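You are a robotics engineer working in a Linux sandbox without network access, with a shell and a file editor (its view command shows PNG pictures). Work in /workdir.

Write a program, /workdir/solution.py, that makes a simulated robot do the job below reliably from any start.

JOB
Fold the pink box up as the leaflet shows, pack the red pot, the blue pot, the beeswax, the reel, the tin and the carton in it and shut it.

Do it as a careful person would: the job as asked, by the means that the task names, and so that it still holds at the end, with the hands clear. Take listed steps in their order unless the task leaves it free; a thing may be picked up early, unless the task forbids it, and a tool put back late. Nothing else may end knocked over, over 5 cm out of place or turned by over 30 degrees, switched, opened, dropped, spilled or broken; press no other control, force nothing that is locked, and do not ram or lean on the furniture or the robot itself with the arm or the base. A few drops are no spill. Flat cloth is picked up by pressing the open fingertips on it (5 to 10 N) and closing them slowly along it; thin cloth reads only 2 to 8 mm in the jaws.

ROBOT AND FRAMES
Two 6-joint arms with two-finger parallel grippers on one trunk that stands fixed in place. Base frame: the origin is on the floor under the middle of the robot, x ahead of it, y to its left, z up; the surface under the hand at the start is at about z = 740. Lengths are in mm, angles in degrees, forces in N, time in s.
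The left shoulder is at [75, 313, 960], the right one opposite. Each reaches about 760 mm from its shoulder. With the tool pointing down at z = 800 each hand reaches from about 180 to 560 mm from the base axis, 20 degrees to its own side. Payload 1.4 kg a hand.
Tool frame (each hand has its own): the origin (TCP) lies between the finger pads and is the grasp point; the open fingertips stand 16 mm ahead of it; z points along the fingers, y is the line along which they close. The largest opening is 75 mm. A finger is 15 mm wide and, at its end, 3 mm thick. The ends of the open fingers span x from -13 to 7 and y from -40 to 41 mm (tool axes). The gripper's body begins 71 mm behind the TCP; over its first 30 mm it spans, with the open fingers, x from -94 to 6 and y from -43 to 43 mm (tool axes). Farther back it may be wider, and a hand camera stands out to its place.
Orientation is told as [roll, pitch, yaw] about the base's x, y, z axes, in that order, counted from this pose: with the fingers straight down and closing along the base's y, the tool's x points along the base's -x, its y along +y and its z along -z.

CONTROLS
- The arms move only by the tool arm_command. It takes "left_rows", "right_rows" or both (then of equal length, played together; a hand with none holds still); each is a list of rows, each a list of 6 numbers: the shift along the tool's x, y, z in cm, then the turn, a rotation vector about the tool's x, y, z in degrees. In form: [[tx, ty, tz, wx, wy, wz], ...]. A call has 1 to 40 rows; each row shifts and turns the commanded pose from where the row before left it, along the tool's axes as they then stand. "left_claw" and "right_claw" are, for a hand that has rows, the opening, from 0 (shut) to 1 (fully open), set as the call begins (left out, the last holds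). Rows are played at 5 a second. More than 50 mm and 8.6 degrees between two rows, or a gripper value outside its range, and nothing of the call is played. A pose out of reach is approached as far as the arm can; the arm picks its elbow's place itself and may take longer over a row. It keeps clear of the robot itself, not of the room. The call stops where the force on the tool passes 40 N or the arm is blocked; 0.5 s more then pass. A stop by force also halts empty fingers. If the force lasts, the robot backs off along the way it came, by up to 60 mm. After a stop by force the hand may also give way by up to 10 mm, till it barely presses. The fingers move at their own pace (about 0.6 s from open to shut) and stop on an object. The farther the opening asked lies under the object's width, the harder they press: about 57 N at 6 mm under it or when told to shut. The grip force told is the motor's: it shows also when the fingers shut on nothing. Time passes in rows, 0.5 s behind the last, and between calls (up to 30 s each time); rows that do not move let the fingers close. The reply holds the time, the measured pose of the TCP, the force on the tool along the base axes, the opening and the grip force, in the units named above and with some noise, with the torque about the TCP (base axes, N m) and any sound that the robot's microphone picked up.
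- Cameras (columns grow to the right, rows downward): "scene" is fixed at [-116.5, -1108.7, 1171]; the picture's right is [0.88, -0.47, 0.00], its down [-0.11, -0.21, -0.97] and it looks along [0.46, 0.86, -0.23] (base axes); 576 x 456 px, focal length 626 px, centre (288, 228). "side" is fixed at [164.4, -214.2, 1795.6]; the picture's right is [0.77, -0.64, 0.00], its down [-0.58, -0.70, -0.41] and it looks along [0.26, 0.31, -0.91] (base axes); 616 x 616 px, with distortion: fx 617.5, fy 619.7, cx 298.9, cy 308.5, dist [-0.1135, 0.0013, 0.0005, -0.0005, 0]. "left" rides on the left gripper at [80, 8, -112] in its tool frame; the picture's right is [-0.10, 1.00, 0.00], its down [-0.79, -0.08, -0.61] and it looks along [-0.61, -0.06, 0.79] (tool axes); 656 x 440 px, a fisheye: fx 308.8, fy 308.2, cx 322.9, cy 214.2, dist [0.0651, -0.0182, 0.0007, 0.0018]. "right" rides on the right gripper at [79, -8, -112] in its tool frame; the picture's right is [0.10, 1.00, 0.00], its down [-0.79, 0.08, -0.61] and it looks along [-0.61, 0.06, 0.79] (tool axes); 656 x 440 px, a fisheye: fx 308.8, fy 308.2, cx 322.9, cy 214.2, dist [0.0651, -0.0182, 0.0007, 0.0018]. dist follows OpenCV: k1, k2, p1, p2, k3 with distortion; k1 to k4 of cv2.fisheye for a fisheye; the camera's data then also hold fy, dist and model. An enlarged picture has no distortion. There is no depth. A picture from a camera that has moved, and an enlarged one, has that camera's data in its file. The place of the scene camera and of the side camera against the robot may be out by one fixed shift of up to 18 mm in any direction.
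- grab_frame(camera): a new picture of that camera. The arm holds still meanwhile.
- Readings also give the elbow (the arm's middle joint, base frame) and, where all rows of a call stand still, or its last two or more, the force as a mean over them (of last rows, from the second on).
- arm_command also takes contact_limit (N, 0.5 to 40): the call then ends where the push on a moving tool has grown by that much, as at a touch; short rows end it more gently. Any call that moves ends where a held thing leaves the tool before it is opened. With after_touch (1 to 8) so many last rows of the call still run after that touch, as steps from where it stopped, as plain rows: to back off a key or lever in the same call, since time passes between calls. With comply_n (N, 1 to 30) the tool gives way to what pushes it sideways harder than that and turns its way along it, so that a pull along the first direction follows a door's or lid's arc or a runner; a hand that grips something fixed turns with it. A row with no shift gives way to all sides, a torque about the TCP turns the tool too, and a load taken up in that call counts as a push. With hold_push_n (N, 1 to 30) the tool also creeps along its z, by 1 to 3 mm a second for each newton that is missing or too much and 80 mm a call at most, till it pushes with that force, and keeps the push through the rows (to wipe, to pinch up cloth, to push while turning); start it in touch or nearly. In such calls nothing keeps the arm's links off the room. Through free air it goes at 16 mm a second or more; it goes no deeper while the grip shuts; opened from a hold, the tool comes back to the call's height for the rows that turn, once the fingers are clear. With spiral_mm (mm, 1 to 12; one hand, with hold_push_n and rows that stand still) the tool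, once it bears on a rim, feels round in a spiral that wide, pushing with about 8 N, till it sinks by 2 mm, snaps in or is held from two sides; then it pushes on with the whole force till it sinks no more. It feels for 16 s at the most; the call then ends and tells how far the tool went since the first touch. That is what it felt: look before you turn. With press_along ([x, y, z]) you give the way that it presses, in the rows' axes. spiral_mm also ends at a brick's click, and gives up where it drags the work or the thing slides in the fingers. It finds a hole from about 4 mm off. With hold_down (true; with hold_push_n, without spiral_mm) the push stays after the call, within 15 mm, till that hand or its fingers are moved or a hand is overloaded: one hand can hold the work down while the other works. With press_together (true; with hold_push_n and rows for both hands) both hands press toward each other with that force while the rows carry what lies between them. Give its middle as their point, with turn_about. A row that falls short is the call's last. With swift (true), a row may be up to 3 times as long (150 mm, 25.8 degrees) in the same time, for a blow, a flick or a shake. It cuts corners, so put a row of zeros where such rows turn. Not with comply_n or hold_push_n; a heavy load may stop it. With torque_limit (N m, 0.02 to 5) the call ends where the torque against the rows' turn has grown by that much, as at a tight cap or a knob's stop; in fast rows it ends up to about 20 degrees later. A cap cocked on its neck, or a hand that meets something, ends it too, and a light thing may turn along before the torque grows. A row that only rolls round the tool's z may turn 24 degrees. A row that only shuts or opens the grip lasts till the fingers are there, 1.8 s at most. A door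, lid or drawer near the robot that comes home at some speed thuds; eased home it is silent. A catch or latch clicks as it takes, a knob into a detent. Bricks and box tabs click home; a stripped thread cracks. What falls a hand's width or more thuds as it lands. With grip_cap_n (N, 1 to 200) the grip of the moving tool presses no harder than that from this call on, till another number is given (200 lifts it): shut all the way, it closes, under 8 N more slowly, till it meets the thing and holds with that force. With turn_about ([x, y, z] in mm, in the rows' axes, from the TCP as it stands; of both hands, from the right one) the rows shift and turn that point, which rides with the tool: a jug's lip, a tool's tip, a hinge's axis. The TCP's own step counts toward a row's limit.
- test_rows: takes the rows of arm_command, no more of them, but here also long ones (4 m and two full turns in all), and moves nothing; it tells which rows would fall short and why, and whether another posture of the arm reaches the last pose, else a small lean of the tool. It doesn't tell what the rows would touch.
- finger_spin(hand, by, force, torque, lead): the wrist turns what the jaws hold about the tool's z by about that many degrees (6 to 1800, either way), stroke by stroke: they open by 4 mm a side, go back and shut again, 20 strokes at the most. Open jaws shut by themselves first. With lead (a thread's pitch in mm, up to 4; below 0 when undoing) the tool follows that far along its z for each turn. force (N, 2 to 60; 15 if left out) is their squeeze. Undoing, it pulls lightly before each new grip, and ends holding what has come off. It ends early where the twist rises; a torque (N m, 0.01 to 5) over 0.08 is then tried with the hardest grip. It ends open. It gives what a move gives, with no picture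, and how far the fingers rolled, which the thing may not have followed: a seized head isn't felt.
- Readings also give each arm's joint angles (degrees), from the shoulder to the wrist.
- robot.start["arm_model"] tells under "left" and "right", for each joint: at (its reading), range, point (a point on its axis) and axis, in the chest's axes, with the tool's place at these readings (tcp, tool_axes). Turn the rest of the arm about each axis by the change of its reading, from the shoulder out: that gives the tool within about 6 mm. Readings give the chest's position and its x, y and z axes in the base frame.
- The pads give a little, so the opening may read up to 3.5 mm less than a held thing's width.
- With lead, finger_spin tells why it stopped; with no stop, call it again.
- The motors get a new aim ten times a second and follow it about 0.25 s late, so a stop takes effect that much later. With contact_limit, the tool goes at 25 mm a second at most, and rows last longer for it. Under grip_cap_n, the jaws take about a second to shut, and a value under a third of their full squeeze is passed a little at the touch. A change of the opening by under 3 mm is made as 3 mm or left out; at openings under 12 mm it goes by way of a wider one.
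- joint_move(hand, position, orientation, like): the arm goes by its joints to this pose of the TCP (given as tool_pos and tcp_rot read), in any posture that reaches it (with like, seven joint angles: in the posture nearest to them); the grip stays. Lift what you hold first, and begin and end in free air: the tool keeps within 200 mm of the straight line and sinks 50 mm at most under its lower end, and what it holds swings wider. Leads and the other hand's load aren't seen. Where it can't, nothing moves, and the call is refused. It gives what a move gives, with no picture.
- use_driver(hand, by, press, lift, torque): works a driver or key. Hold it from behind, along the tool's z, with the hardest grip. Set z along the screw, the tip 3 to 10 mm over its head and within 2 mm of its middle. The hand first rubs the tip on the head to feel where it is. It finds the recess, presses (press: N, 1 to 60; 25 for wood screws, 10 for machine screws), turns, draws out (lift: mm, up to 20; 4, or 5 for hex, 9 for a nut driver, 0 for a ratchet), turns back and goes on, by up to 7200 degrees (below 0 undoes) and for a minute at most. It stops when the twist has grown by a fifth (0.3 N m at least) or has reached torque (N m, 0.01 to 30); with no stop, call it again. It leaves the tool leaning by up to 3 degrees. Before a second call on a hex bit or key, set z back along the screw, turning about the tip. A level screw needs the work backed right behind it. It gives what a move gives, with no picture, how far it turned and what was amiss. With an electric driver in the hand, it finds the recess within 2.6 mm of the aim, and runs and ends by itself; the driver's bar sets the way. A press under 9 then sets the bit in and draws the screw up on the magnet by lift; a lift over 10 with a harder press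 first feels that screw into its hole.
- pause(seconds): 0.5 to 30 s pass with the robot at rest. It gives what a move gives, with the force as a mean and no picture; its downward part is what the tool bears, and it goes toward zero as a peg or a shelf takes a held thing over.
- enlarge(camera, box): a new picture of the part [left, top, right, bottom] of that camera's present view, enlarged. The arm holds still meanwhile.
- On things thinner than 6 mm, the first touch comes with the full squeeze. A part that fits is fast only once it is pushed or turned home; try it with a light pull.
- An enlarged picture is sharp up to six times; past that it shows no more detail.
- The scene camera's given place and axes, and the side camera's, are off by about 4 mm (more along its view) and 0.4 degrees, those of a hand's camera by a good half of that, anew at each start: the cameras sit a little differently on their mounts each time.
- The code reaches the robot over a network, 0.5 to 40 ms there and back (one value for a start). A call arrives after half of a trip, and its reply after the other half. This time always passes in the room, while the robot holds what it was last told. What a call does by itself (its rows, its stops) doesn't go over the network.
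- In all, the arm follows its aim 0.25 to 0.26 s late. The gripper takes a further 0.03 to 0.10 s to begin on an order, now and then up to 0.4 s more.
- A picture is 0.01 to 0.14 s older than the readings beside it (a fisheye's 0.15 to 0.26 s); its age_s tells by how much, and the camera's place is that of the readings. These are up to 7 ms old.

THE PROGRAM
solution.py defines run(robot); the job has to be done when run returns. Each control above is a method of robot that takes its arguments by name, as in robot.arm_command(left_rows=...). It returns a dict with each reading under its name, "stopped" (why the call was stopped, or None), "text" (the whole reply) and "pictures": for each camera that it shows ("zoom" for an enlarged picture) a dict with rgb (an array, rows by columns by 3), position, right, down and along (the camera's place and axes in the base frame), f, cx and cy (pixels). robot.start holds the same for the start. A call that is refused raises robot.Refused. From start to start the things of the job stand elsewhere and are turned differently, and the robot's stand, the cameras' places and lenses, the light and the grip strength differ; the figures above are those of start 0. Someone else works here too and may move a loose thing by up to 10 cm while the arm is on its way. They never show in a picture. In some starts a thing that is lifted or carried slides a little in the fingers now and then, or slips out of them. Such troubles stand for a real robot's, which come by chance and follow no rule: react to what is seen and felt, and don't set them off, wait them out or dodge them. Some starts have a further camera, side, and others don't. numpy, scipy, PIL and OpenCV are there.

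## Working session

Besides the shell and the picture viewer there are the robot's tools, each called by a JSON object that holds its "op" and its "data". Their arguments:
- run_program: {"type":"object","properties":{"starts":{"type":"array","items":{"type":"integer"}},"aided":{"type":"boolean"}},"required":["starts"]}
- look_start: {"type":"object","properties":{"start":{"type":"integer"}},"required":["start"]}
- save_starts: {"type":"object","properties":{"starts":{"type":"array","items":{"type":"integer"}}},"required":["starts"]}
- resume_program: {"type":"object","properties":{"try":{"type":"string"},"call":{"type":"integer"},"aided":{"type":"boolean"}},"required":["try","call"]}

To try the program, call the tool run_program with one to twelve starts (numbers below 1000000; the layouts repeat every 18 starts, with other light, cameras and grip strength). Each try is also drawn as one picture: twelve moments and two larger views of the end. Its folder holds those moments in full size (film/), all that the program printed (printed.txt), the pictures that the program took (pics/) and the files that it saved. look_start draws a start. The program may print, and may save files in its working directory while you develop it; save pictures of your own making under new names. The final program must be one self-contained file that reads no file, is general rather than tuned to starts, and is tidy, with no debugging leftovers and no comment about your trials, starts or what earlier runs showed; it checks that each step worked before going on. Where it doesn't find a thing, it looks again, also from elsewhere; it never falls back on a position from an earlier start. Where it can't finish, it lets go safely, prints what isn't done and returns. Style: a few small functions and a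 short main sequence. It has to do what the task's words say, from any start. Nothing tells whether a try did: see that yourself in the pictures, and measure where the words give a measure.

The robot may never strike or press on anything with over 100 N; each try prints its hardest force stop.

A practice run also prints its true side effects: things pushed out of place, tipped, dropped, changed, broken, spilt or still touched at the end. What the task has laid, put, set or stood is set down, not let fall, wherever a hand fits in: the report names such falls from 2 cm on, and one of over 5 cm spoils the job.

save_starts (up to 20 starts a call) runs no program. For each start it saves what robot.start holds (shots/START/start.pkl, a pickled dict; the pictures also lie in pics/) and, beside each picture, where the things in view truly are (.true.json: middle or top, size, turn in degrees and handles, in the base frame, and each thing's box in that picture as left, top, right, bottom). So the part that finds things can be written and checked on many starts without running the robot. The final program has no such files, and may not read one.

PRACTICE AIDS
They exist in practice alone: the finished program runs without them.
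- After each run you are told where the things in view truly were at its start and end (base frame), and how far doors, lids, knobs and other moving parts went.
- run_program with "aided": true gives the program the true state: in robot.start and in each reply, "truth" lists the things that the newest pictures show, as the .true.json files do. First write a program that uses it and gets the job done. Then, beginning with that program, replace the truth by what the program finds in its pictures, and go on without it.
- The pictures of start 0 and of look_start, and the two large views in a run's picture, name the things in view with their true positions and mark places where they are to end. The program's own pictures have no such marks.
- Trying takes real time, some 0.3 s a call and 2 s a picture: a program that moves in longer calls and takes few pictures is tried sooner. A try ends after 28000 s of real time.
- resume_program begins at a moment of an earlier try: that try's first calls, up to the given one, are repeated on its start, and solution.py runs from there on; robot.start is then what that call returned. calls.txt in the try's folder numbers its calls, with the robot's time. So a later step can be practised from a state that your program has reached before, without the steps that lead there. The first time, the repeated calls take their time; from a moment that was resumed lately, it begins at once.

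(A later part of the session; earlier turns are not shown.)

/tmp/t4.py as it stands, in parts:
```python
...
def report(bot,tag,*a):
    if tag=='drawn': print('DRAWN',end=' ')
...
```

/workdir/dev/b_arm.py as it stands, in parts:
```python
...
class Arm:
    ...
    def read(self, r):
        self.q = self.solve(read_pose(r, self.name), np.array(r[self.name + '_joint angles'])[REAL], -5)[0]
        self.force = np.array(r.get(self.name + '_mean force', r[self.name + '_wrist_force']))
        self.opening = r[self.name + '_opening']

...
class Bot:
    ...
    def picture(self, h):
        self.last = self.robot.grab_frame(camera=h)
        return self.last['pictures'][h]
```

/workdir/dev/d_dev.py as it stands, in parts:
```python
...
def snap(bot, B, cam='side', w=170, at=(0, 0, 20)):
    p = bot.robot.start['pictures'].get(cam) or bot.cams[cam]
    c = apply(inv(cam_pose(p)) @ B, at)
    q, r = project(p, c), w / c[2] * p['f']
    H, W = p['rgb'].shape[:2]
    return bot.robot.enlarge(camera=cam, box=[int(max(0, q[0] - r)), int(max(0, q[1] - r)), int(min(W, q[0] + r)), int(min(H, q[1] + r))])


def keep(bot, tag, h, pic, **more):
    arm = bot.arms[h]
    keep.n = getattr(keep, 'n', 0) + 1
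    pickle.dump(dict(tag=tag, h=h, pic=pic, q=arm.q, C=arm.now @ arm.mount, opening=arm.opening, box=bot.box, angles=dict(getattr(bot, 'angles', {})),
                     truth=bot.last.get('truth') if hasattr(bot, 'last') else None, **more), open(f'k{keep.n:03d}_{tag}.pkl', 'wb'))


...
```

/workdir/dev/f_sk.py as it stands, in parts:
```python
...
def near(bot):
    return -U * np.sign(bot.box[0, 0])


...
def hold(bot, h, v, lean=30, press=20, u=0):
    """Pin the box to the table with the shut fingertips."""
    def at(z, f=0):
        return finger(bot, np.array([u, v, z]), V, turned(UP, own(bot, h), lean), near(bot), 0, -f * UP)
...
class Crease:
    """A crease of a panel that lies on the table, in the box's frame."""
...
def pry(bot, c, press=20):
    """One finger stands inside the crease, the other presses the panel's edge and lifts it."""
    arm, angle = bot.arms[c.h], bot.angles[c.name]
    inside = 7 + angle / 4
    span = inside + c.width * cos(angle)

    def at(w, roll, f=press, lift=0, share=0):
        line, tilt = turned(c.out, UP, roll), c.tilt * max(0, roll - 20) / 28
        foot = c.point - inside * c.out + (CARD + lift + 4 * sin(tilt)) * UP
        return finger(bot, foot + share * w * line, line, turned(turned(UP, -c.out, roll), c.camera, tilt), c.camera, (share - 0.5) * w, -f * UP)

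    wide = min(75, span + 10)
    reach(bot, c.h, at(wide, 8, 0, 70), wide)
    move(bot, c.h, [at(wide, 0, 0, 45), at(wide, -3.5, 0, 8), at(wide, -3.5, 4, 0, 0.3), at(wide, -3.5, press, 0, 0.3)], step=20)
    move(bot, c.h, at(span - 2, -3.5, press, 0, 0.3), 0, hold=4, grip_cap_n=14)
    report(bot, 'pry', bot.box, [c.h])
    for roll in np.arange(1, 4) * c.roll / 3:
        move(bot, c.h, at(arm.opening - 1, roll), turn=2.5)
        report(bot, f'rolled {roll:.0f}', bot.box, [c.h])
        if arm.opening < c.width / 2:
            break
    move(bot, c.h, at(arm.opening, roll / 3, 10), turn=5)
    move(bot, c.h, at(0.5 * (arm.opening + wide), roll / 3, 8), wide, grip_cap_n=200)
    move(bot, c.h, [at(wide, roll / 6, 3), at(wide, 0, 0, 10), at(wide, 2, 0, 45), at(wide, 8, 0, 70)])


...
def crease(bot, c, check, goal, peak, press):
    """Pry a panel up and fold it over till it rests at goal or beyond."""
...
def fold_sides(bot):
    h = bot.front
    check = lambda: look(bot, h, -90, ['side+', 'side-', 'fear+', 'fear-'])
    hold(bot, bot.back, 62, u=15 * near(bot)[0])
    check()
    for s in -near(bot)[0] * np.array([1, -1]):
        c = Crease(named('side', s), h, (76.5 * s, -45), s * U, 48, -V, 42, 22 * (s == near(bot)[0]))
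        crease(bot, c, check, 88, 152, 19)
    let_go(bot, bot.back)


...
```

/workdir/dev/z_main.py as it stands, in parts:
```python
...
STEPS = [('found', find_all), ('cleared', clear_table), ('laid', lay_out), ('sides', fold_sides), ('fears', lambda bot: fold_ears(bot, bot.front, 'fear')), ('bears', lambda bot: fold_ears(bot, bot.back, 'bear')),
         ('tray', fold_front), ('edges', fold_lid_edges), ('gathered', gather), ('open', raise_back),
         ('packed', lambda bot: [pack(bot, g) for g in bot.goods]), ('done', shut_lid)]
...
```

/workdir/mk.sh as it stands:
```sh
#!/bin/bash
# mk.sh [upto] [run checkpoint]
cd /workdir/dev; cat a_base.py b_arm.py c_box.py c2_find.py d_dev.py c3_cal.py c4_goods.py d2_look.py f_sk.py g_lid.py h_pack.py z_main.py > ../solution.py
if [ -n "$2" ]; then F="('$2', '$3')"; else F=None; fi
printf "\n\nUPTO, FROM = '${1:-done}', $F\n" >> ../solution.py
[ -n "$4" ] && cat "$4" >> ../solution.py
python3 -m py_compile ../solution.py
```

{"op": "run_program", "data": {"starts": [0], "aided": true}}

```text
start 0: the program ran to its end; ended at 114 s after 63 calls; force stops 0; side effects: none; picture: runs/066_start0/film.png
truly, at the start (base frame, mm): pink box middle [386.0, -24.0, 741.0], turned 5.0 degrees; red pot middle [537.0, 235.0, 751.0], turned -177.0 degrees; pink box inside top [386.0, -22.0, 743.0], turned 5.0 degrees; blue pot middle [512.0, 352.0, 751.0], turned 20.0 degrees; beeswax middle [591.0, -194.0, 749.0], turned 19.0 degrees; reel middle [608.0, 58.0, 750.0], turned 126.0 degrees; tin middle [535.0, 51.0, 749.0], turned -180.0 degrees; carton middle [607.0, -77.0, 750.0], turned 64.0 degrees; purple t-shirt middle [447.0, 669.0, 765.0], its own corners (two of the hem, then the upper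 outer ends) [[380.0, 667.0, 742.0], [446.0, 644.0, 767.0], [424.0, 749.0, 741.0], [426.0, 591.0, 741.0]], the middle of its top edge [517.0, 741.0, 741.0], 20% lying open; teal peg bar middle [436.0, -528.0, 753.0], turned -87.0 degrees; pink peg bar middle [486.0, -532.0, 753.0], turned 88.0 degrees; pink box lid flap middle [360.0, 277.0, 741.0], turned to 0.0 degrees (shut 90.0, open 0.0); pink peg bar middle [536.0, -528.0, 753.0], turned -89.0 degrees; pink box inner wall middle [400.0, -183.0, 741.0], turned to 0.0 degrees (shut 90.0, open 0.0); pink box left front ear middle [295.0, -139.0, 741.0], turned to -0.0 degrees (shut 90.0, open 0.0); pink box wall top middle [398.0, -156.0, 741.0], turned to -0.0 degrees (shut 90.0, open 0.0)
truly, at the end (base frame, mm): pink box middle [392.0, -35.0, 742.0], turned 1.0 degrees; red pot middle [570.0, 128.0, 751.0], turned 172.0 degrees; pink box inside top [392.0, -33.0, 743.0], turned 1.0 degrees; blue pot middle [512.0, 352.0, 751.0], turned 20.0 degrees; beeswax middle [591.0, -194.0, 749.0], turned 19.0 degrees; reel middle [608.0, 58.0, 750.0], turned 126.0 degrees; tin middle [567.0, -3.0, 749.0], turned 176.0 degrees; carton middle [607.0, -77.0, 750.0], turned 64.0 degrees; pink box lid middle [390.0, 172.0, 741.0], turned to 0.0 degrees (shut 90.0, open 0.0); pink box left lid wing middle [299.0, 174.0, 742.0], turned to 0.9 degrees (shut 90.0, open 0.0); pink box wall top middle [393.0, -168.0, 742.0], turned to 0.0 degrees (shut 90.0, open 0.0); pink box front wall middle [393.0, -140.0, 742.0], turned to 0.0 degrees (shut 90.0, open 0.0); pink box left front ear middle [293.0, -143.0, 742.0], turned to 0.0 degrees (shut 90.0, open 0.0); pink box inner wall middle [394.0, -195.0, 742.0], turned to 0.0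 degrees (shut 90.0, open 0.0); pink box lid flap middle [389.0, 268.0, 742.0], turned to 0.3 degrees (shut 90.0, open 0.0); pink box back wall middle [391.0, 71.0, 742.0], turned to -0.0 degrees (shut 90.0, open 0.0)
truly, parts that move: pink box lid flap turns from 90 (shut) to 0 (open) degrees: 0 at the start, 0 to 0.3 on the way, 0.3 at the end; pink box inner wall turns from 90 (shut) to 0 (open) degrees: 0 at the start, 0 to 0 on the way, 0 at the end; pink box left front ear turns from 90 (shut) to 0 (open) degrees: -0 at the start, -0 to -0 on the way, 0 at the end; pink box wall top turns from 90 (shut) to 0 (open) degrees: -0 at the start, -0 to -0 on the way, 0 at the end; pink box left lid wing turns from 90 (shut) to 0 (open) degrees: 0 at the start, 0 to 0.9 on the way, 0.9 at the end; pink box left back ear turns from 90 (shut) to 0 (open) degrees: 0 at the start, 0 to 0.2 on the way, 0.2 at the end; pink box lid turns from 90 (shut) to 0 (open) degrees: 0 at the start, 0 to 0 on the way, 0 at the end; pink box left side turns from 90 (shut) to 0 (open) degrees: -0 at the start, -0 to 0.2 on the way, 0.2 at the end
```

```bash
cd /workdir; grep -v '^   [rbct]' runs/066_start0/log.txt
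```

```text
calibrated 12 1.7 [383.09 -22.5 ] 5.2 (386.0, -24.0, 741.0, 5.0, 0)
CHECKPOINT found 20 t=33
took red pot left 172 25 l (174,245,4) d(0,-1,-1) e(-2,-1,-4) F(2,-0,-1) o37 | [386, -24, 741, 5] 
down True l (197,134,5) d(-1,1,0) e(0,4,-2) F(-1,-1,-2) o37 | [386, -24, 741, 5] 
took tin left 153 25 l (158,59,6) d(2,-1,1) e(-2,-2,2) F(2,-1,-1) o34 | [386, -24, 741, 5] 
down True l (185,1,7) d(-0,0,2) e(0,-0,-1) F(0,0,-1) o34 | [386, -24, 741, 5] 
CHECKPOINT cleared 41 t=74
drag (0,0,0) (0,0,0) l (-53,238,2) d(-12,3,-1) e(5,28,-1) F(3,-2,-12) o0 r (-41,-8,3) d(-1,3,-0) e(4,3,2) F(-2,-3,-9) o0 | [386, -24, 741, 5] 
drag (16,-4,0) (2,-4,0) l (-52,237,3) d(-18,7,-0) e(16,45,-0) F(3,-1,-10) o0 r (-40,-9,3) d(-1,7,0) e(11,-2,2) F(-2,-4,-9) o0 | [386, -24, 741, 5] 
drag (39,-13,0) (2,-12,0) l (-49,236,3) d(-22,11,-0) e(20,51,3) F(6,-4,-10) o0 r (-40,-10,3) d(0,10,-0) e(18,-5,1) F(0,-3,-10) o0 | [387, -24, 741, 5] 
drag (68,-28,0) (2,-25,0) l (-23,225,3) d(4,-0,-0) e(2,-0,1) F(6,-3,-12) o0 r (-37,-18,3) d(3,2,0) e(11,-5,-2) F(0,-4,-7) o0 | [392, -35, 741, 1] 
calibrated 10 1.6 [388.81 -33.46] 0.9 (392.0, -35.0, 742.0, 1.0, 0)
CHECKPOINT laid 63 t=113
```

```bash
cd /workdir; ./mk.sh done 066 laid
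```

```text
(no output)
```

{"op": "resume_program", "data": {"try": "066_start0", "call": 63, "aided": true}}

```text
start 0: the program ran to its end; ended at 353 s after 156 calls; force stops 0; side effects: kit box is still touched; picture: runs/067_start0/film.png
truly, at the start (base frame, mm): pink box middle [386.0, -24.0, 741.0], turned 5.0 degrees; red pot middle [537.0, 235.0, 751.0], turned -177.0 degrees; pink box inside top [386.0, -22.0, 743.0], turned 5.0 degrees; blue pot middle [512.0, 352.0, 751.0], turned 20.0 degrees; beeswax middle [591.0, -194.0, 749.0], turned 19.0 degrees; reel middle [608.0, 58.0, 750.0], turned 126.0 degrees; tin middle [535.0, 51.0, 749.0], turned -180.0 degrees; carton middle [607.0, -77.0, 750.0], turned 64.0 degrees; purple t-shirt middle [447.0, 669.0, 765.0], its own corners (two of the hem, then the upper outer ends) [[380.0, 667.0, 742.0], [446.0, 644.0, 767.0], [424.0, 749.0, 741.0], [426.0, 591.0, 741.0]], the middle of its top edge [517.0, 741.0, 741.0], 20% lying open; teal peg bar middle [436.0, -528.0, 753.0], turned -87.0 degrees; pink peg bar middle [486.0, -532.0, 753.0], turned 88.0 degrees; pink box lid flap middle [360.0, 277.0, 741.0], turned to 0.0 degrees (shut 90.0, open 0.0); pink peg bar middle [536.0, -528.0, 753.0], turned -89.0 degrees; pink box inner wall middle [400.0, -183.0, 741.0], turned to 0.0 degrees (shut 90.0, open 0.0); pink box left front ear middle [295.0, -139.0, 741.0], turned to -0.0 degrees (shut 90.0, open 0.0); pink box wall top middle [398.0, -156.0, 741.0], turned to -0.0 degrees (shut 90.0, open 0.0)
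truly, at the end (base frame, mm): pink box middle [384.0, -38.0, 741.0], turned -3.0 degrees; red pot middle [570.0, 128.0, 751.0], turned 172.0 degrees; pink box inside top [384.0, -37.0, 743.0], turned -3.0 degrees; blue pot middle [512.0, 352.0, 751.0], turned 20.0 degrees; beeswax middle [591.0, -194.0, 749.0], turned 19.0 degrees; reel middle [608.0, 58.0, 750.0], turned 126.0 degrees; tin middle [567.0, -3.0, 749.0], turned 176.0 degrees; carton middle [607.0, -77.0, 750.0], turned 64.0 degrees; pink box back wall middle [390.0, 67.0, 742.0], turned to 0.3 degrees (shut 90.0, open 0.0); pink box left back ear middle [289.0, 72.0, 742.0], turned to 0.3 degrees (shut 90.0, open 0.0); pink box front wall middle [379.0, -144.0, 742.0], turned to 0.2 degrees (shut 90.0, open 0.0); pink box right back ear middle [474.0, 61.0, 765.0], turned to -14.1 degrees (shut 90.0, open 0.0); pink box left side middle [284.0, -33.0, 742.0], turned to 0.5 degrees (shut 90.0, open 0.0); pink box wall top middle [377.0, -171.0, 742.0], turned to -0.0 degrees (shut 90.0, open 0.0); pink box right side middle [462.0, -43.0, 766.0], turned to 87.8 degrees (shut 90.0, open 0.0); pink box right front ear middle [465.0, -149.0, 765.0], turned to -17.2 degrees (shut 90.0, open 0.0)
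truly, parts that move: pink box lid flap turns from 90 (shut) to 0 (open) degrees: 0 at the start, 0 to 0.3 on the way, 0.3 at the end; pink box inner wall turns from 90 (shut) to 0 (open) degrees: 0 at the start, 0 to 0 on the way, 0 at the end; pink box left front ear turns from 90 (shut) to 0 (open) degrees: -0 at the start, -0 to -0 on the way, 0 at the end; pink box wall top turns from 90 (shut) to 0 (open) degrees: -0 at the start, -0 to -0 on the way, -0 at the end; pink box left lid wing turns from 90 (shut) to 0 (open) degrees: 0 at the start, 0 to 0.9 on the way, 0.9 at the end; pink box left back ear turns from 90 (shut) to 0 (open) degrees: 0 at the start, 0 to 0.3 on the way, 0.3 at the end; pink box lid turns from 90 (shut) to 0 (open) degrees: 0 at the start, -0.4 to 0 on the way, -0.4 at the end; pink box left side turns from 90 (shut) to 0 (open) degrees: -0 at the start, -0 to 0.5 on the way, 0.5 at the end
```

```bash
cd /workdir; grep -E 'look|CHECK|FAIL|stop' runs/067_start0/log.txt | cut -c1-220
```

```text
   look 1 t=124 (392.0, -35.0, 741.0, 1.0, 0)  ['side+', 'fear+', 'fear-']
   look 2 t=144 (392.0, -35.0, 741.0, 1.0, 0)  ['side+', 'fear+', 'fear-']
   look 3 t=164 (392.0, -35.0, 741.0, 1.0, 0) side+=33 ['fear+', 'fear-']
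   look 4 t=182 (388.0, -37.0, 741.0, -1.0, 0) side+=82 fear+=-10 bear+=-10 ['fear-']
   look 5 t=197 (388.0, -37.0, 741.0, -2.0, 0) side+=86 fear+=-15 bear+=-13 ['fear-']
   look 6 t=213 (387.0, -37.0, 741.0, -2.0, 0) side+=88 fear+=-17 bear+=-14 ['fear-']
   look 7 t=230 (387.0, -37.0, 741.0, -2.0, 0) side+=88 fear+=-17 bear+=-14 ['fear-']
   look 8 t=248 (387.0, -37.0, 741.0, -2.0, 0) side+=88 fear+=-17 bear+=-14 ['fear-']
   look 9 t=266 (386.0, -38.0, 741.0, -2.0, 0) side+=88 fear+=-17 bear+=-14 ['fear-']
   look 10 t=284 (386.0, -38.0, 741.0, -2.0, 0) side+=88 fear+=-17 bear+=-14 ['fear-']
   look 11 t=300 (385.0, -38.0, 741.0, -2.0, 0) side+=88 fear+=-17 bear+=-14 ['fear-']
   look 12 t=317 (385.0, -38.0, 741.0, -3.0, 0) side+=88 fear+=-17 bear+=-14 ['fear-']
   look 13 t=335 (385.0, -38.0, 741.0, -3.0, 0) side+=88 fear+=-17 bear+=-14 ['fear-']
   look 14 t=353 (384.0, -38.0, 741.0, -3.0, 0) side+=88 fear+=-17 bear+=-14 ['fear-']
FAILED the side- does not stay folded
```

```bash
cd /workdir; sed -n '1,60p' runs/067_start0/log.txt | cut -c1-170
```

```text
hold l (-20,64,-0) d(-5,2,-3) e(1,11,0) F(0,-0,-21) o0 | [392, -35, 741, 1] 
   look 1 t=124 (392.0, -35.0, 741.0, 1.0, 0)  ['side+', 'fear+', 'fear-']
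pry r (97,-41,-0) d(1,4,-2) e(3,-7,2) F(-3,-1,-21) o56 | [392, -35, 741, 1] 
rolled 14 r (94,-42,8) d(-2,3,-1) e(6,4,4) F(-3,-2,-20) o55 | [392, -35, 741, 1] side+=20.3
rolled 28 r (96,-42,13) d(3,3,-2) e(8,-12,2) F(-3,-0,-15) o44 | [392, -35, 741, 1] side+=32.9
rolled 42 r (91,-42,18) d(6,3,0) e(10,-11,9) F(-4,-1,-11) o44 | [392, -35, 741, 1] side+=47.0
   look 2 t=144 (392.0, -35.0, 741.0, 1.0, 0)  ['side+', 'fear+', 'fear-']
pry r (96,-44,-0) d(0,1,-2) e(-1,-7,-1) F(-2,-1,-21) o52 | [392, -35, 741, 1] side+=18.9
rolled 14 r (97,-44,7) d(3,1,-2) e(4,-12,-1) F(-1,0,-17) o43 | [392, -35, 741, 1] side+=38.6
rolled 28 r (93,-44,13) d(5,1,-0) e(4,-15,1) F(-3,-1,-14) o42 | [392, -35, 741, 1] side+=53.3
rolled 42 r (89,-45,18) d(4,0,1) e(7,-12,1) F(-4,-0,-12) o40 | [392, -35, 741, 1] side+=68.7
   look 3 t=164 (392.0, -35.0, 741.0, 1.0, 0) side+=33 ['fear+', 'fear-']
at r (82,-45,14) d(2,-0,-3) e(-4,-2,-1) F(-6,-4,3) o75 | [392, -35, 741, 1] 
  track (-3,0,0) r (67,-45,27) d(-1,-0,-3) e(-2,-2,-1) F(-7,-1,1) o75 | [392, -35, 741, 1] side+=56.0
  track (-4,-0,1) r (52,-45,34) d(-1,-1,-3) e(-5,2,-2) F(-6,-1,2) o75 | [392, -35, 741, 1] side+=75.1
  track (-4,-0,1) r (35,-47,36) d(-2,-2,-4) e(-4,2,-2) F(-7,-1,1) o75 | [390, -36, 741, 0] side+=92.9
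  track (-5,0,1) r (23,-49,35) d(-3,-4,-3) e(-8,2,-3) F(-2,2,2) o75 | [388, -37, 741, -1] side+=107.9
  track (-5,0,1) r (15,-49,32) d(-3,-4,-2) e(-8,3,-6) F(-7,0,0) o75 | [388, -37, 741, -1] side+=122.4
  track (-5,1,0) r (9,-49,28) d(-2,-4,-0) e(-8,4,-4) F(-7,1,-0) o75 | [388, -37, 741, -1] side+=134.1
f=19 r (2,-50,20) d(-3,-5,-2) e(-16,1,-1) F(-2,-1,-17) o75 | [388, -37, 741, -1] bear+=-23.7 fear+=-23.7 side+=145.3
   look 4 t=182 (388.0, -37.0, 741.0, -1.0, 0) side+=82 fear+=-10 bear+=-10 ['fear-']
at r (47,-47,34) d(-0,-2,-4) e(-5,3,0) F(-4,-2,1) o75 | [388, -37, 741, -1] side+=84.1
  track (-2,-0,-0) r (35,-47,37) d(-2,-2,-4) e(-4,3,0) F(-4,-1,1) o75 | [388, -37, 741, -1] side+=100.8
  track (-4,0,-0) r (19,-47,33) d(-6,-2,-5) e(-8,13,-1) F(-7,-2,1) o75 | [388, -37, 741, -2] side+=125.2
  track (-4,0,-1) r (12,-47,29) d(-5,-2,-5) e(-4,10,-1) F(-6,-1,1) o75 | [388, -37, 741, -2] side+=137.4
  track (-4,0,-1) r (11,-47,28) d(0,-2,-1) e(-4,2,-3) F(-8,-1,-0) o75 | [388, -37, 741, -2] side+=138.6
f=23 r (3,-50,18) d(-1,-5,-0) e(-12,-2,-1) F(-2,1,-19) o75 | [388, -37, 741, -2] bear+=-30.4 fear+=-33.9 side+=148.3
   look 5 t=197 (388.0, -37.0, 741.0, -2.0, 0) side+=86 fear+=-15 bear+=-13 ['fear-']
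at r (45,-46,37) d(1,-1,-2) e(-1,-2,-1) F(-5,-1,2) o75 | [388, -37, 741, -2] side+=88.3
  track (-1,-0,-0) r (37,-46,36) d(0,-1,-4) e(-5,-1,1) F(-3,-1,1) o75 | [388, -37, 741, -2] side+=98.9
  track (-3,0,-0) r (20,-47,34) d(-6,-2,-4) e(-9,11,1) F(-5,-2,0) o75 | [388, -37, 741, -2] side+=124.6
  track (-4,0,-1) r (10,-47,30) d(-7,-2,-4) e(-10,14,-1) F(-5,0,0) o75 | [388, -37, 741, -2] side+=139.5
  track (-3,0,-2) r (9,-47,28) d(-2,-2,-1) e(-5,4,-4) F(-7,-1,-2) o75 | [388, -37, 741, -2] bear+=-17.1 fear+=-17.6 side+=141.6
f=24 r (2,-50,19) d(-1,-5,2) e(-14,-6,-2) F(-1,1,-23) o75 | [388, -37, 741, -2] bear+=-30.6 fear+=-37.1 side+=148.9
   look 6 t=213 (387.0, -37.0, 741.0, -2.0, 0) side+=88 fear+=-17 bear+=-14 ['fear-']
pry r (-103,-49,0) d(-7,-4,-1) e(-14,17,-1) F(2,-1,-25) o59 | [387, -37, 741, -2] 
rolled 14 r (-89,-47,5) d(9,-2,-5) e(-6,-21,8) F(-0,2,-24) o30 | [387, -37, 741, -2] 
rolled 28 r (-72,-47,2) d(11,-2,-8) e(-3,-21,9) F(-1,0,-19) o0 | [387, -37, 741, -2] 
   look 7 t=230 (387.0, -37.0, 741.0, -2.0, 0) side+=88 fear+=-17 bear+=-14 ['fear-']
pry r (-103,-49,0) d(-7,-4,-1) e(-15,15,0) F(2,-0,-25) o56 | [387, -37, 741, -2] 
rolled 14 r (-89,-47,5) d(8,-2,-5) e(-10,-16,9) F(-1,0,-20) o26 | [387, -37, 741, -2] 
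rolled 28 r (-73,-47,2) d(7,-2,-7) e(-7,-15,6) F(-0,0,-19) o0 | [387, -37, 741, -2] 
   look 8 t=248 (387.0, -37.0, 741.0, -2.0, 0) side+=88 fear+=-17 bear+=-14 ['fear-']
pry r (-102,-50,1) d(-7,-5,-1) e(-16,16,0) F(2,0,-25) o57 | [386, -37, 741, -2] 
rolled 14 r (-89,-48,6) d(7,-3,-4) e(-9,-14,10) F(-1,1,-22) o31 | [386, -38, 741, -2] 
rolled 28 r (-73,-47,2) d(10,-2,-8) e(-5,-22,9) F(-1,1,-20) o0 | [386, -38, 741, -2] 
   look 9 t=266 (386.0, -38.0, 741.0, -2.0, 0) side+=88 fear+=-17 bear+=-14 ['fear-']
pry r (-102,-49,1) d(-6,-4,-1) e(-14,16,0) F(2,0,-25) o57 | [386, -38, 741, -2] 
rolled 14 r (-89,-47,5) d(8,-2,-4) e(-5,-13,8) F(-1,2,-24) o29 | [386, -38, 741, -2] 
rolled 28 r (-73,-47,2) d(9,-2,-8) e(-7,-18,8) F(-0,1,-21) o0 | [386, -38, 741, -2] 
   look 10 t=284 (386.0, -38.0, 741.0, -2.0, 0) side+=88 fear+=-17 bear+=-14 ['fear-']
pry r (-102,-49,1) d(-6,-4,-1) e(-14,16,1) F(2,0,-25) o56 | [386, -38, 741, -2] 
rolled 14 r (-85,-46,4) d(11,-1,-5) e(-3,-17,8) F(-1,1,-22) o22 | [386, -38, 741, -2] 
   look 11 t=300 (385.0, -38.0, 741.0, -2.0, 0) side+=88 fear+=-17 bear+=-14 ['fear-']
pry r (-103,-49,1) d(-7,-4,-1) e(-15,16,0) F(2,-1,-25) o58 | [385, -38, 741, -3] 
rolled 14 r (-89,-47,5) d(8,-2,-5) e(-4,-13,8) F(1,1,-20) o29 | [385, -38, 741, -3] 
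rolled 28 r (-72,-47,2) d(9,-2,-8) e(-6,-18,10) F(-0,1,-21) o0 | [385, -38, 741, -3] 
   look 12 t=317 (385.0, -38.0, 741.0, -3.0, 0) side+=88 fear+=-17 bear+=-14 ['fear-']
pry r (-102,-50,0) d(-6,-5,-1) e(-15,16,1) F(2,-0,-25) o57 | [385, -38, 741, -3] 
rolled 14 r (-89,-48,5) d(8,-3,-4) e(-8,-13,7) F(1,1,-22) o30 | [385, -38, 741, -3] 
```

```bash
cd /workdir; cat km.py mont.py | head -60; cat > /tmp/x1.py <<'E'
_move = move
def move(bot, h, way, opening=None, **o):
    ok = _move(bot, h, way, opening, **o)
    if getattr(bot, 'spy', 0):
        report(bot, 'spy', bot.box, [h])
        keep(bot, 'spy', h, snap(bot, bot.box, 'scene', 50, (-100, -45, 10))['pictures']['zoom'])
        keep(bot, 'spyh', h, bot.picture(h))
        bot.spy -= 1
    return ok
def exp(bot):
    hold(bot, bot.back, 62, u=15 * near(bot)[0])
    bot.spy = 3
    pry(bot, Crease('side-', 'right', (-76.5, -45), -U, 48, -V, 42, 22))
STEPS[3] = ('sides', exp)
E
./mk.sh sides 066 laid /tmp/x1.py
```

```text
import sys,glob,pickle,numpy as np
from PIL import Image
fs=[]
for a in sys.argv[2:]:
    run,sel=a.split(':')
    for k in sel.split(','):
        fs+=sorted(glob.glob(f'/workdir/runs/{run}*/k{int(k):03d}_*.pkl' if k.isdigit() else f'/workdir/runs/{run}*/k*_{k}.pkl'))
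w=int(sys.argv[1]); ims=[Image.fromarray(pickle.load(open(f,'rb'))['pic']['rgb']) for f in fs]; ims=[i.resize((w,int(i.height*w/i.width))) for i in ims]
c=min(len(ims),1650//w); h=max(i.height for i in ims)
W=Image.new('RGB',(w*c,h*((len(ims)+c-1)//c)))
for k,i in enumerate(ims): W.paste(i,(w*(k%c),h*(k//c)))
W.save('/workdir/pics/m1.png'); print([f.split('/')[-1][:-4] for f in fs])
import sys,glob
from PIL import Image
d=sorted(glob.glob(f'runs/{sys.argv[1]}*'))[int(sys.argv[5]) if len(sys.argv)>5 else 0]
pat=sys.argv[2] if len(sys.argv)>2 else 'zoom'
fs=sorted(glob.glob(f'{d}/pics/*{pat}.png'))
if len(sys.argv)>3 and sys.argv[3]!='all': fs=eval(f'fs[{sys.argv[3]}]') if ':' in sys.argv[3] else [fs[int(i)] for i in sys.argv[3].split(',')]
w=int(sys.argv[4]) if len(sys.argv)>4 else 400
ims=[Image.open(f) for f in fs]; ims=[i.resize((w,int(i.height*w/i.width))) for i in ims]
c=min(len(ims),1650//w); h=max(i.height for i in ims)
W=Image.new('RGB',(w*c,h*((len(ims)+c-1)//c)))
for k,i in enumerate(ims): W.paste(i,(w*(k%c),h*(k//c)))
W.save('pics/m1.png'); print([f.split('/')[-1][:-4] for f in fs])
```

{"op": "resume_program", "data": {"try": "066_start0", "call": 63, "aided": true}}

```text
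start 0: the program ran to its end; ended at 139 s after 16 calls; force stops 0; side effects: kit box is still touched; picture: runs/068_start0/film.png
truly, at the start (base frame, mm): pink box middle [386.0, -24.0, 741.0], turned 5.0 degrees; red pot middle [537.0, 235.0, 751.0], turned -177.0 degrees; pink box inside top [386.0, -22.0, 743.0], turned 5.0 degrees; blue pot middle [512.0, 352.0, 751.0], turned 20.0 degrees; beeswax middle [591.0, -194.0, 749.0], turned 19.0 degrees; reel middle [608.0, 58.0, 750.0], turned 126.0 degrees; tin middle [535.0, 51.0, 749.0], turned -180.0 degrees; carton middle [607.0, -77.0, 750.0], turned 64.0 degrees; purple t-shirt middle [447.0, 669.0, 765.0], its own corners (two of the hem, then the upper outer ends) [[380.0, 667.0, 742.0], [446.0, 644.0, 767.0], [424.0, 749.0, 741.0], [426.0, 591.0, 741.0]], the middle of its top edge [517.0, 741.0, 741.0], 20% lying open; teal peg bar middle [436.0, -528.0, 753.0], turned -87.0 degrees; pink peg bar middle [486.0, -532.0, 753.0], turned 88.0 degrees; pink box lid flap middle [360.0, 277.0, 741.0], turned to 0.0 degrees (shut 90.0, open 0.0); pink peg bar middle [536.0, -528.0, 753.0], turned -89.0 degrees; pink box inner wall middle [400.0, -183.0, 741.0], turned to 0.0 degrees (shut 90.0, open 0.0); pink box left front ear middle [295.0, -139.0, 741.0], turned to -0.0 degrees (shut 90.0, open 0.0); pink box wall top middle [398.0, -156.0, 741.0], turned to -0.0 degrees (shut 90.0, open 0.0)
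truly, at the end (base frame, mm): pink box middle [392.0, -35.0, 741.0], turned 0.0 degrees; red pot middle [570.0, 128.0, 751.0], turned 172.0 degrees; pink box inside top [392.0, -33.0, 743.0], turned 0.0 degrees; blue pot middle [512.0, 352.0, 751.0], turned 20.0 degrees; beeswax middle [591.0, -194.0, 749.0], turned 19.0 degrees; reel middle [608.0, 58.0, 750.0], turned 126.0 degrees; tin middle [567.0, -3.0, 749.0], turned 176.0 degrees; carton middle [607.0, -77.0, 750.0], turned 64.0 degrees; pink box back wall middle [391.0, 71.0, 742.0], turned to 0.2 degrees (shut 90.0, open 0.0); pink box left back ear middle [290.0, 70.0, 742.0], turned to 0.2 degrees (shut 90.0, open 0.0); pink box left side middle [291.0, -36.0, 742.0], turned to 0.2 degrees (shut 90.0, open 0.0); pink box left front ear middle [292.0, -143.0, 742.0], turned to 0.0 degrees (shut 90.0, open 0.0); pink box right back ear middle [491.0, 71.0, 742.0], turned to 0.1 degrees (shut 90.0, open 0.0); pink box lid middle [390.0, 171.0, 742.0], turned to -0.2 degrees (shut 90.0, open 0.0); pink box right side middle [492.0, -34.0, 742.0], turned to 0.1 degrees (shut 90.0, open 0.0); pink box front wall middle [392.0, -141.0, 742.0], turned to 0.2 degrees (shut 90.0, open 0.0)
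truly, parts that move: pink box lid flap turns from 90 (shut) to 0 (open) degrees: 0 at the start, 0 to 0.3 on the way, 0.3 at the end; pink box inner wall turns from 90 (shut) to 0 (open) degrees: 0 at the start, 0 to 0 on the way, 0 at the end; pink box left front ear turns from 90 (shut) to 0 (open) degrees: -0 at the start, -0 to -0 on the way, 0 at the end; pink box wall top turns from 90 (shut) to 0 (open) degrees: -0 at the start, -0 to -0 on the way, 0 at the end; pink box lid turns from 90 (shut) to 0 (open) degrees: 0 at the start, -0.2 to 0 on the way, -0.2 at the end; pink box left lid wing turns from 90 (shut) to 0 (open) degrees: 0.9 at the start, 0.9 to 0.9 on the way, 0.9 at the end; pink box front wall turns from 90 (shut) to 0 (open) degrees: 0 at the start, 0 to 0.2 on the way, 0.2 at the end; pink box back wall turns from 90 (shut) to 0 (open) degrees: -0 at the start, -0 to 0.2 on the way, 0.2 at the end
```

```bash
cd /workdir; cat runs/068_start0/log.txt | cut -c1-170; python3 km.py 520 068:1,3,5,2,4,6
```

```text
hold l (-20,64,-0) d(-5,2,-3) e(0,11,0) F(-0,-2,-22) o0 | [392, -35, 741, 1] 
spy r (-109,-47,-0) d(-7,-2,-1) e(-3,14,-1) F(-3,-0,-26) o65 | [392, -35, 741, 1] 
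spy r (-103,-47,1) d(-7,-2,-1) e(-12,13,0) F(2,-0,-24) o53 | [392, -35, 741, 0] 
pry r (-103,-47,1) d(-7,-2,-1) e(-12,13,0) F(2,-0,-24) o53 | [392, -35, 741, 0] 
spy r (-89,-46,5) d(6,-1,-4) e(-4,-12,7) F(1,1,-21) o26 | [392, -35, 741, 0] 
rolled 14 r (-89,-46,5) d(6,-1,-4) e(-4,-12,7) F(1,1,-21) o26 | [392, -35, 741, 0] 
rolled 28 r (-75,-46,2) d(6,-1,-7) e(-3,-16,10) F(0,1,-20) o0 | [392, -35, 741, 0] 
CHECKPOINT sides 79 t=139
['k001_spy', 'k003_spy', 'k005_spy', 'k002_spyh', 'k004_spyh', 'k006_spyh']
```

View /workdir/pics/m1.png

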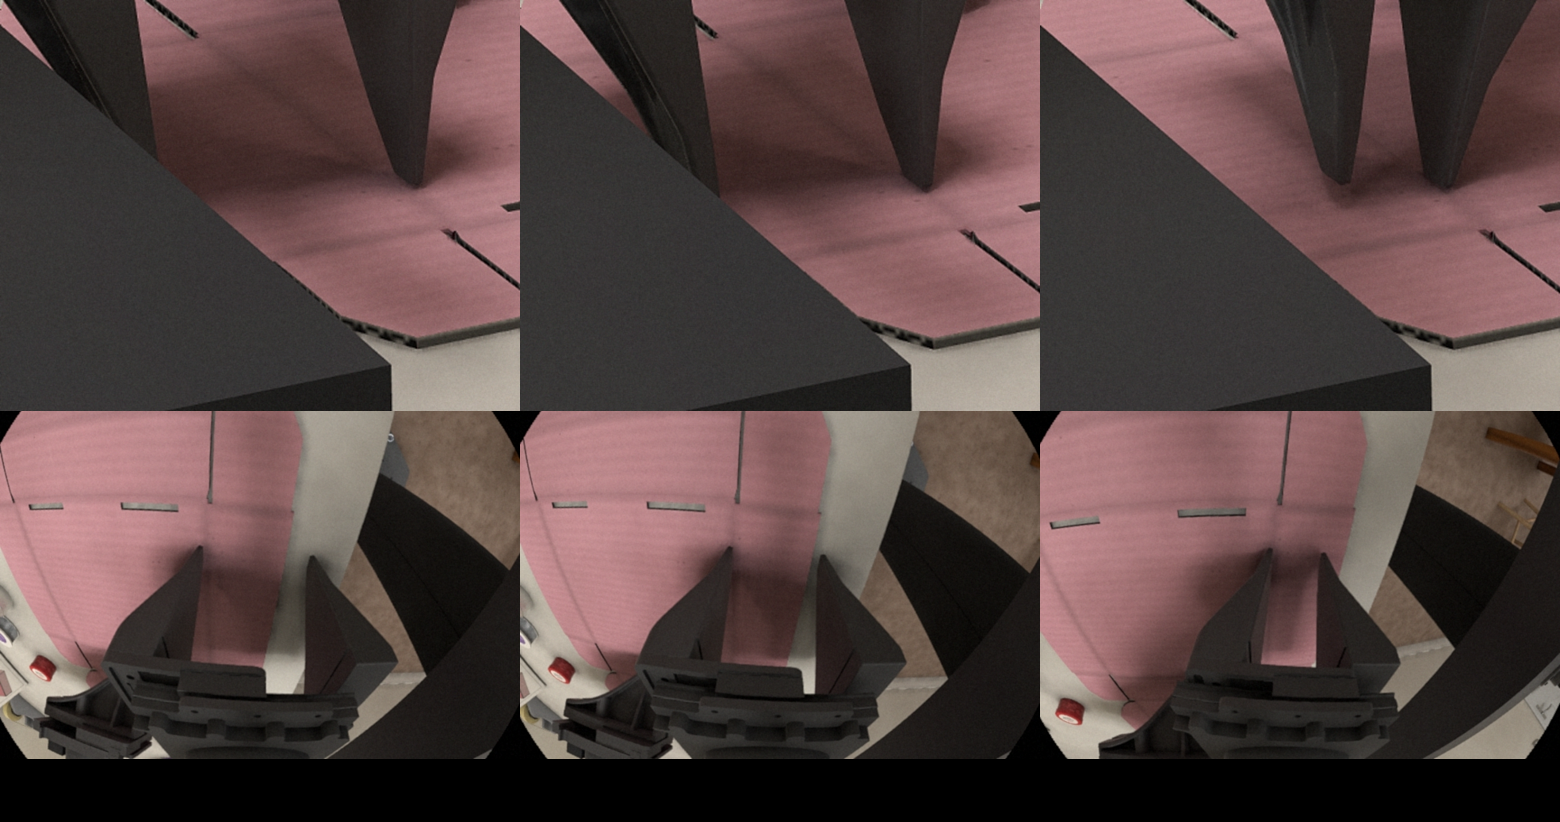

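```bash
cd /workdir; python3 - <<'E'
p='dev/f_sk.py'; s=open(p).read()
s=s.replace("""    move(bot, c.h, [at(wide, 0, 0, 45), at(wide, -3.5, 0, 8), at(wide, -3.5, 4, 0, 0.3), at(wide, -3.5, press, 0, 0.3)], step=20)
    move(bot, c.h, at(span - 2, -3.5, press, 0, 0.3), 0, hold=4, grip_cap_n=14)
""","""    move(bot, c.h, [at(wide, -3.5, 0, 45), at(wide, -3.5, 0, 10), at(wide, -3.5, 0, -3), at(wide, -3.5, 8, -1, 0.4)], step=15)
    report(bot, 'landed', bot.box, [c.h])
    move(bot, c.h, at(span - 2, -3.5, 8, -1, 0.4), span - 2, hold=1)
    report(bot, 'closed', bot.box, [c.h])
    move(bot, c.h, at(span - 2, -3.5, press, 0, 0.25))
    move(bot, c.h, at(span - 3, -3.5, press, 0, 0.25), 0, hold=3, grip_cap_n=14)
""")
s=s.replace("crease(bot, c, check, 88, 152, 19)","crease(bot, c, check, 87, 152, 22)")
open(p,'w').write(s)
E
./mk.sh done 066 laid
```

```text
(no output)
```

{"op": "resume_program", "data": {"try": "066_start0", "call": 63, "aided": true}}

```text
start 0: the program ran to its end; ended at 628 s after 322 calls; force stops 2, the hardest at 40 N; side effects: kit box is still touched; picture: runs/069_start0/film.png
truly, at the start (base frame, mm): pink box middle [386.0, -24.0, 741.0], turned 5.0 degrees; red pot middle [537.0, 235.0, 751.0], turned -177.0 degrees; pink box inside top [386.0, -22.0, 743.0], turned 5.0 degrees; blue pot middle [512.0, 352.0, 751.0], turned 20.0 degrees; beeswax middle [591.0, -194.0, 749.0], turned 19.0 degrees; reel middle [608.0, 58.0, 750.0], turned 126.0 degrees; tin middle [535.0, 51.0, 749.0], turned -180.0 degrees; carton middle [607.0, -77.0, 750.0], turned 64.0 degrees; purple t-shirt middle [447.0, 669.0, 765.0], its own corners (two of the hem, then the upper outer ends) [[380.0, 667.0, 742.0], [446.0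, 644.0, 767.0], [424.0, 749.0, 741.0], [426.0, 591.0, 741.0]], the middle of its top edge [517.0, 741.0, 741.0], 20% lying open; teal peg bar middle [436.0, -528.0, 753.0], turned -87.0 degrees; pink peg bar middle [486.0, -532.0, 753.0], turned 88.0 degrees; pink box lid flap middle [360.0, 277.0, 741.0], turned to 0.0 degrees (shut 90.0, open 0.0); pink peg bar middle [536.0, -528.0, 753.0], turned -89.0 degrees; pink box inner wall middle [400.0, -183.0, 741.0], turned to 0.0 degrees (shut 90.0, open 0.0); pink box left front ear middle [295.0, -139.0, 741.0], turned to -0.0 degrees (shut 90.0, open 0.0); pink box wall top middle [398.0, -156.0, 741.0], turned to -0.0 degrees (shut 90.0, open 0.0)
truly, at the end (base frame, mm): pink box middle [389.0, -35.0, 741.0], turned 0.0 degrees; red pot middle [570.0, 128.0, 751.0], turned 172.0 degrees; pink box inside top [389.0, -34.0, 743.0], turned 0.0 degrees; blue pot middle [512.0, 352.0, 751.0], turned 20.0 degrees; beeswax middle [591.0, -194.0, 749.0], turned 19.0 degrees; reel middle [608.0, 58.0, 750.0], turned 126.0 degrees; tin middle [567.0, -3.0, 749.0], turned 176.0 degrees; carton middle [607.0, -77.0, 750.0], turned 64.0 degrees; pink box left back ear middle [339.0, 42.0, 767.0], turned to 91.7 degrees (shut 90.0, open 0.0); pink box inner wall middle [388.0, -192.0, 755.0], turned to 31.8 degrees (shut 90.0, open 0.0); pink box right back ear middle [441.0, 42.0, 767.0], turned to 91.8 degrees (shut 90.0, open 0.0); pink box left side middle [312.0, -35.0, 766.0], turned to 86.8 degrees (shut 90.0, open 0.0); pink box back wall middle [390.0, 70.0, 741.0], turned to 0.2 degrees (shut 90.0, open 0.0); pink box right side middle [468.0, -36.0, 766.0], turned to 85.6 degrees (shut 90.0, open 0.0); pink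 box wall top middle [389.0, -169.0, 742.0], turned to 1.1 degrees (shut 90.0, open 0.0); pink box front wall middle [389.0, -141.0, 741.0], turned to -0.0 degrees (shut 90.0, open 0.0)
truly, parts that move: pink box lid flap turns from 90 (shut) to 0 (open) degrees: 0 at the start, 0 to 0.3 on the way, 0.2 at the end; pink box inner wall turns from 90 (shut) to 0 (open) degrees: 0 at the start, 0 to 63.8 on the way, 31.8 at the end; pink box left front ear turns from 90 (shut) to 0 (open) degrees: -0 at the start, -77.6 to 172.1 on the way, 91.6 at the end; pink box wall top turns from 90 (shut) to 0 (open) degrees: -0 at the start, -0.2 to 13.6 on the way, 1.1 at the end; pink box lid turns from 90 (shut) to 0 (open) degrees: 0 at the start, -0.4 to 0.4 on the way, 0 at the end; pink box left lid wing turns from 90 (shut) to 0 (open) degrees: 0.9 at the start, 0.6 to 0.9 on the way, 0.6 at the end; pink box front wall turns from 90 (shut) to 0 (open) degrees: 0 at the start, -0.3 to 0.4 on the way, -0 at the end; pink box back wall turns from 90 (shut) to 0 (open) degrees: -0 at the start, -0.6 to 0.3 on the way, 0.2 at the end
```

```bash
cd /workdir; grep -E 'look|CHECK|FAIL|stop|^pry|landed' runs/069_start0/log.txt | cut -c1-200
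```

```text
   look 1 t=124 (392.0, -35.0, 741.0, 1.0, 0)  ['side+', 'fear+', 'fear-']
landed r (100,-43,2) d(-2,2,2) e(1,2,1) F(2,1,-10) o65 | [392, -35, 741, 1] 
pry r (100,-40,0) d(4,5,-1) e(9,-12,3) F(1,1,-20) o50 | [392, -35, 741, 1] 
   look 2 t=148 (392.0, -35.0, 741.0, 1.0, 0)  ['side+', 'fear+', 'fear-']
landed r (100,-43,2) d(-2,2,2) e(1,2,2) F(0,-0,-11) o65 | [392, -35, 741, 1] side+=13.6
pry r (99,-41,-0) d(3,4,-2) e(7,-8,3) F(-4,-1,-21) o49 | [392, -35, 741, 1] side+=13.7
   look 3 t=169 (392.0, -35.0, 741.0, 1.0, 0) side+=29 ['fear+', 'fear-']
   look 4 t=188 (391.0, -36.0, 741.0, 0.0, 0) side+=83 fear+=-13 bear+=-12 ['fear-']
   look 5 t=204 (390.0, -36.0, 741.0, 0.0, 0) side+=87 fear+=-16 bear+=-14 ['fear-']
   stop: stopped in row 9 (right hand): the force on the tool passed its limit at 40 N (the readings are from after the stop); the commanded pose is now the measured one []
landed r (-104,-47,3) d(0,0,0) e(0,-0,-0) F(-0,0,-0) o65 | [390, -36, 741, 0] 
pry r (-101,-47,0) d(-5,-2,-1) e(-8,11,4) F(1,0,-24) o45 | [390, -36, 741, 0] 
   look 6 t=230 (390.0, -36.0, 741.0, 0.0, 0) side+=87 fear+=-16 bear+=-14 side-=14 ['fear-']
   look 7 t=250 (391.0, -36.0, 741.0, 0.0, 0) side+=87 fear+=-16 bear+=-14 side-=90 fear-=-40 bear-=-40 ['fear+']
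CHECKPOINT sides 159 t=258
   look 8 t=273 (391.0, -35.0, 741.0, 0.0, 0) side+=87 fear+=-16 bear+=-14 side-=90 fear-=-40 bear-=-40 wing-=1 ['side+', 'side-', 'fear-']
   look 9 t=306 (390.0, -35.0, 741.0, 0.0, 0) side+=87 fear+=73 bear+=-14 side-=90 fear-=10 bear-=-40 wing-=1 ['side+', 'side-']
   look 10 t=340 (390.0, -36.0, 741.0, 0.0, 0) side+=87 fear+=92 bear+=-14 side-=90 fear-=72 bear-=-39 wing-=1 ['side+', 'side-']
   look 11 t=351 (390.0, -36.0, 741.0, 0.0, 0) side+=87 fear+=92 bear+=-14 side-=90 fear-=92 bear-=-39 wing-=1 ['side+', 'side-']
CHECKPOINT fears 211 t=362
   look 12 t=373 (390.0, -35.0, 741.0, 0.0, 0) top=1 side+=87 fear+=92 bear+=-14 side-=90 fear-=92 bear-=-39 wing-=1 roll=1 ['side+', 'side-']
   look 13 t=407 (390.0, -35.0, 742.0, 0.0, 0) top=1 side+=87 fear+=92 bear+=72 side-=90 fear-=92 bear-=26 wing-=1 roll=1 ['side+', 'side-']
   look 14 t=441 (390.0, -34.0, 742.0, 0.0, 0) top=1 side+=87 fear+=92 bear+=92 side-=90 fear-=92 bear-=73 wing-=1 roll=1 ['side+', 'side-']
   look 15 t=452 (390.0, -34.0, 742.0, 0.0, 0) top=1 side+=87 fear+=92 bear+=92 side-=90 fear-=92 bear-=92 wing-=1 roll=1 ['side+', 'side-']
CHECKPOINT bears 261 t=462
   look 16 t=474 (390.0, -34.0, 741.0, 0.0, 0) top=1 side+=86 fear+=92 bear+=92 side-=87 fear-=92 bear-=92 wing-=1 roll=1 ['roll']
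landed r (-2,-156,2) d(-2,1,2) e(-4,3,0) F(1,-1,-9) o70 | [390, -34, 741, 0] 
pry r (-3,-155,1) d(-3,-4,-0) e(-11,9,0) F(1,2,-17) o54 | [390, -34, 741, 0] 
   look 17 t=492 (390.0, -34.0, 741.0, 0.0, 0) top=1 side+=86 fear+=92 bear+=92 side-=87 fear-=92 bear-=92 wing-=1 roll=1 ['roll']
landed r (-3,-158,2) d(-3,-1,2) e(-4,4,0) F(0,-2,-10) o70 | [390, -34, 741, 0] inner=6.1
pry r (-4,-156,1) d(-4,-5,-0) e(-9,13,0) F(2,2,-17) o51 | [390, -34, 741, 0] inner=6.0
   look 18 t=513 (390.0, -34.0, 741.0, 0.0, 0) top=1 side+=86 fear+=92 bear+=92 side-=87 fear-=92 bear-=92 wing-=1 roll=1 ['roll']
landed r (-3,-158,2) d(-3,-0,2) e(-2,5,2) F(0,-2,-11) o70 | [390, -34, 741, 0] inner=12.1
pry r (-3,-156,1) d(-3,-5,-0) e(-8,12,1) F(0,1,-17) o50 | [390, -35, 741, 0] inner=11.9
   look 19 t=532 (390.0, -35.0, 741.0, 0.0, 0) top=1 side+=86 fear+=92 bear+=92 side-=87 fear-=92 bear-=92 wing-=1 roll=1 ['roll']
   stop: stopped in row 9 (right hand): the force on the tool passed its limit at 40 N (the readings are from after the stop); the commanded pose is now the measured one []
landed r (-3,-158,3) d(0,0,0) e(0,-0,-0) F(-0,0,0) o70 | [390, -35, 741, 0] inner=17.1
pry r (-2,-155,1) d(-2,-4,-0) e(-10,9,-3) F(1,1,-18) o50 | [390, -35, 741, 0] inner=17.0
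   look 20 t=555 (390.0, -35.0, 741.0, 0.0, 0) top=1 side+=86 fear+=92 bear+=92 side-=87 fear-=92 bear-=92 wing-=1 roll=1 ['roll']
landed r (-2,-158,2) d(-2,-1,2) e(-5,2,0) F(-2,-1,-9) o70 | [390, -35, 741, 0] inner=20.5
pry r (-2,-154,1) d(-2,-4,-0) e(-8,10,-1) F(1,1,-17) o48 | [390, -35, 741, 0] inner=20.5
   look 21 t=573 (390.0, -35.0, 741.0, 0.0, 0) top=1 side+=86 fear+=92 bear+=92 side-=87 fear-=92 bear-=92 wing-=1 roll=1 ['roll']
landed r (-2,-159,2) d(-2,-2,2) e(-4,4,0) F(0,-1,-10) o70 | [390, -35, 741, 0] inner=23.1
pry r (-3,-156,1) d(-3,-5,-0) e(-8,9,-3) F(1,1,-17) o50 | [390, -35, 741, 0] inner=23.1
   look 22 t=592 (390.0, -35.0, 741.0, 0.0, 0) top=1 inner=26 side+=86 fear+=92 bear+=92 side-=87 fear-=92 bear-=92 wing-=1 roll=1 ['front', 'roll']
landed r (-2,-159,2) d(-2,-1,2) e(-2,3,1) F(1,-1,-9) o70 | [389, -35, 741, 0] 
pry r (-3,-155,1) d(-3,-4,-0) e(-8,9,-1) F(0,2,-18) o47 | [390, -35, 741, 0] 
   look 23 t=611 (389.0, -35.0, 741.0, 0.0, 0) top=1 inner=29 side+=86 fear+=92 bear+=92 side-=87 fear-=92 bear-=92 wing-=1 roll=1 ['front', 'roll']
landed r (-3,-160,2) d(-3,-2,2) e(-3,2,0) F(-0,-0,-11) o70 | [389, -35, 741, 0] 
pry r (-4,-156,1) d(-4,-5,-0) e(-8,10,0) F(0,1,-17) o48 | [389, -35, 741, 0] 
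FAILED the front wall is not locked
```

```bash
cd /workdir; python3 km.py 540 069:2,3,5,7,9,11,13,15,21
```

```text
['k002_look', 'k003_look', 'k005_look', 'k007_look', 'k009_look', 'k011_look', 'k013_look', 'k015_look', 'k021_look']
```

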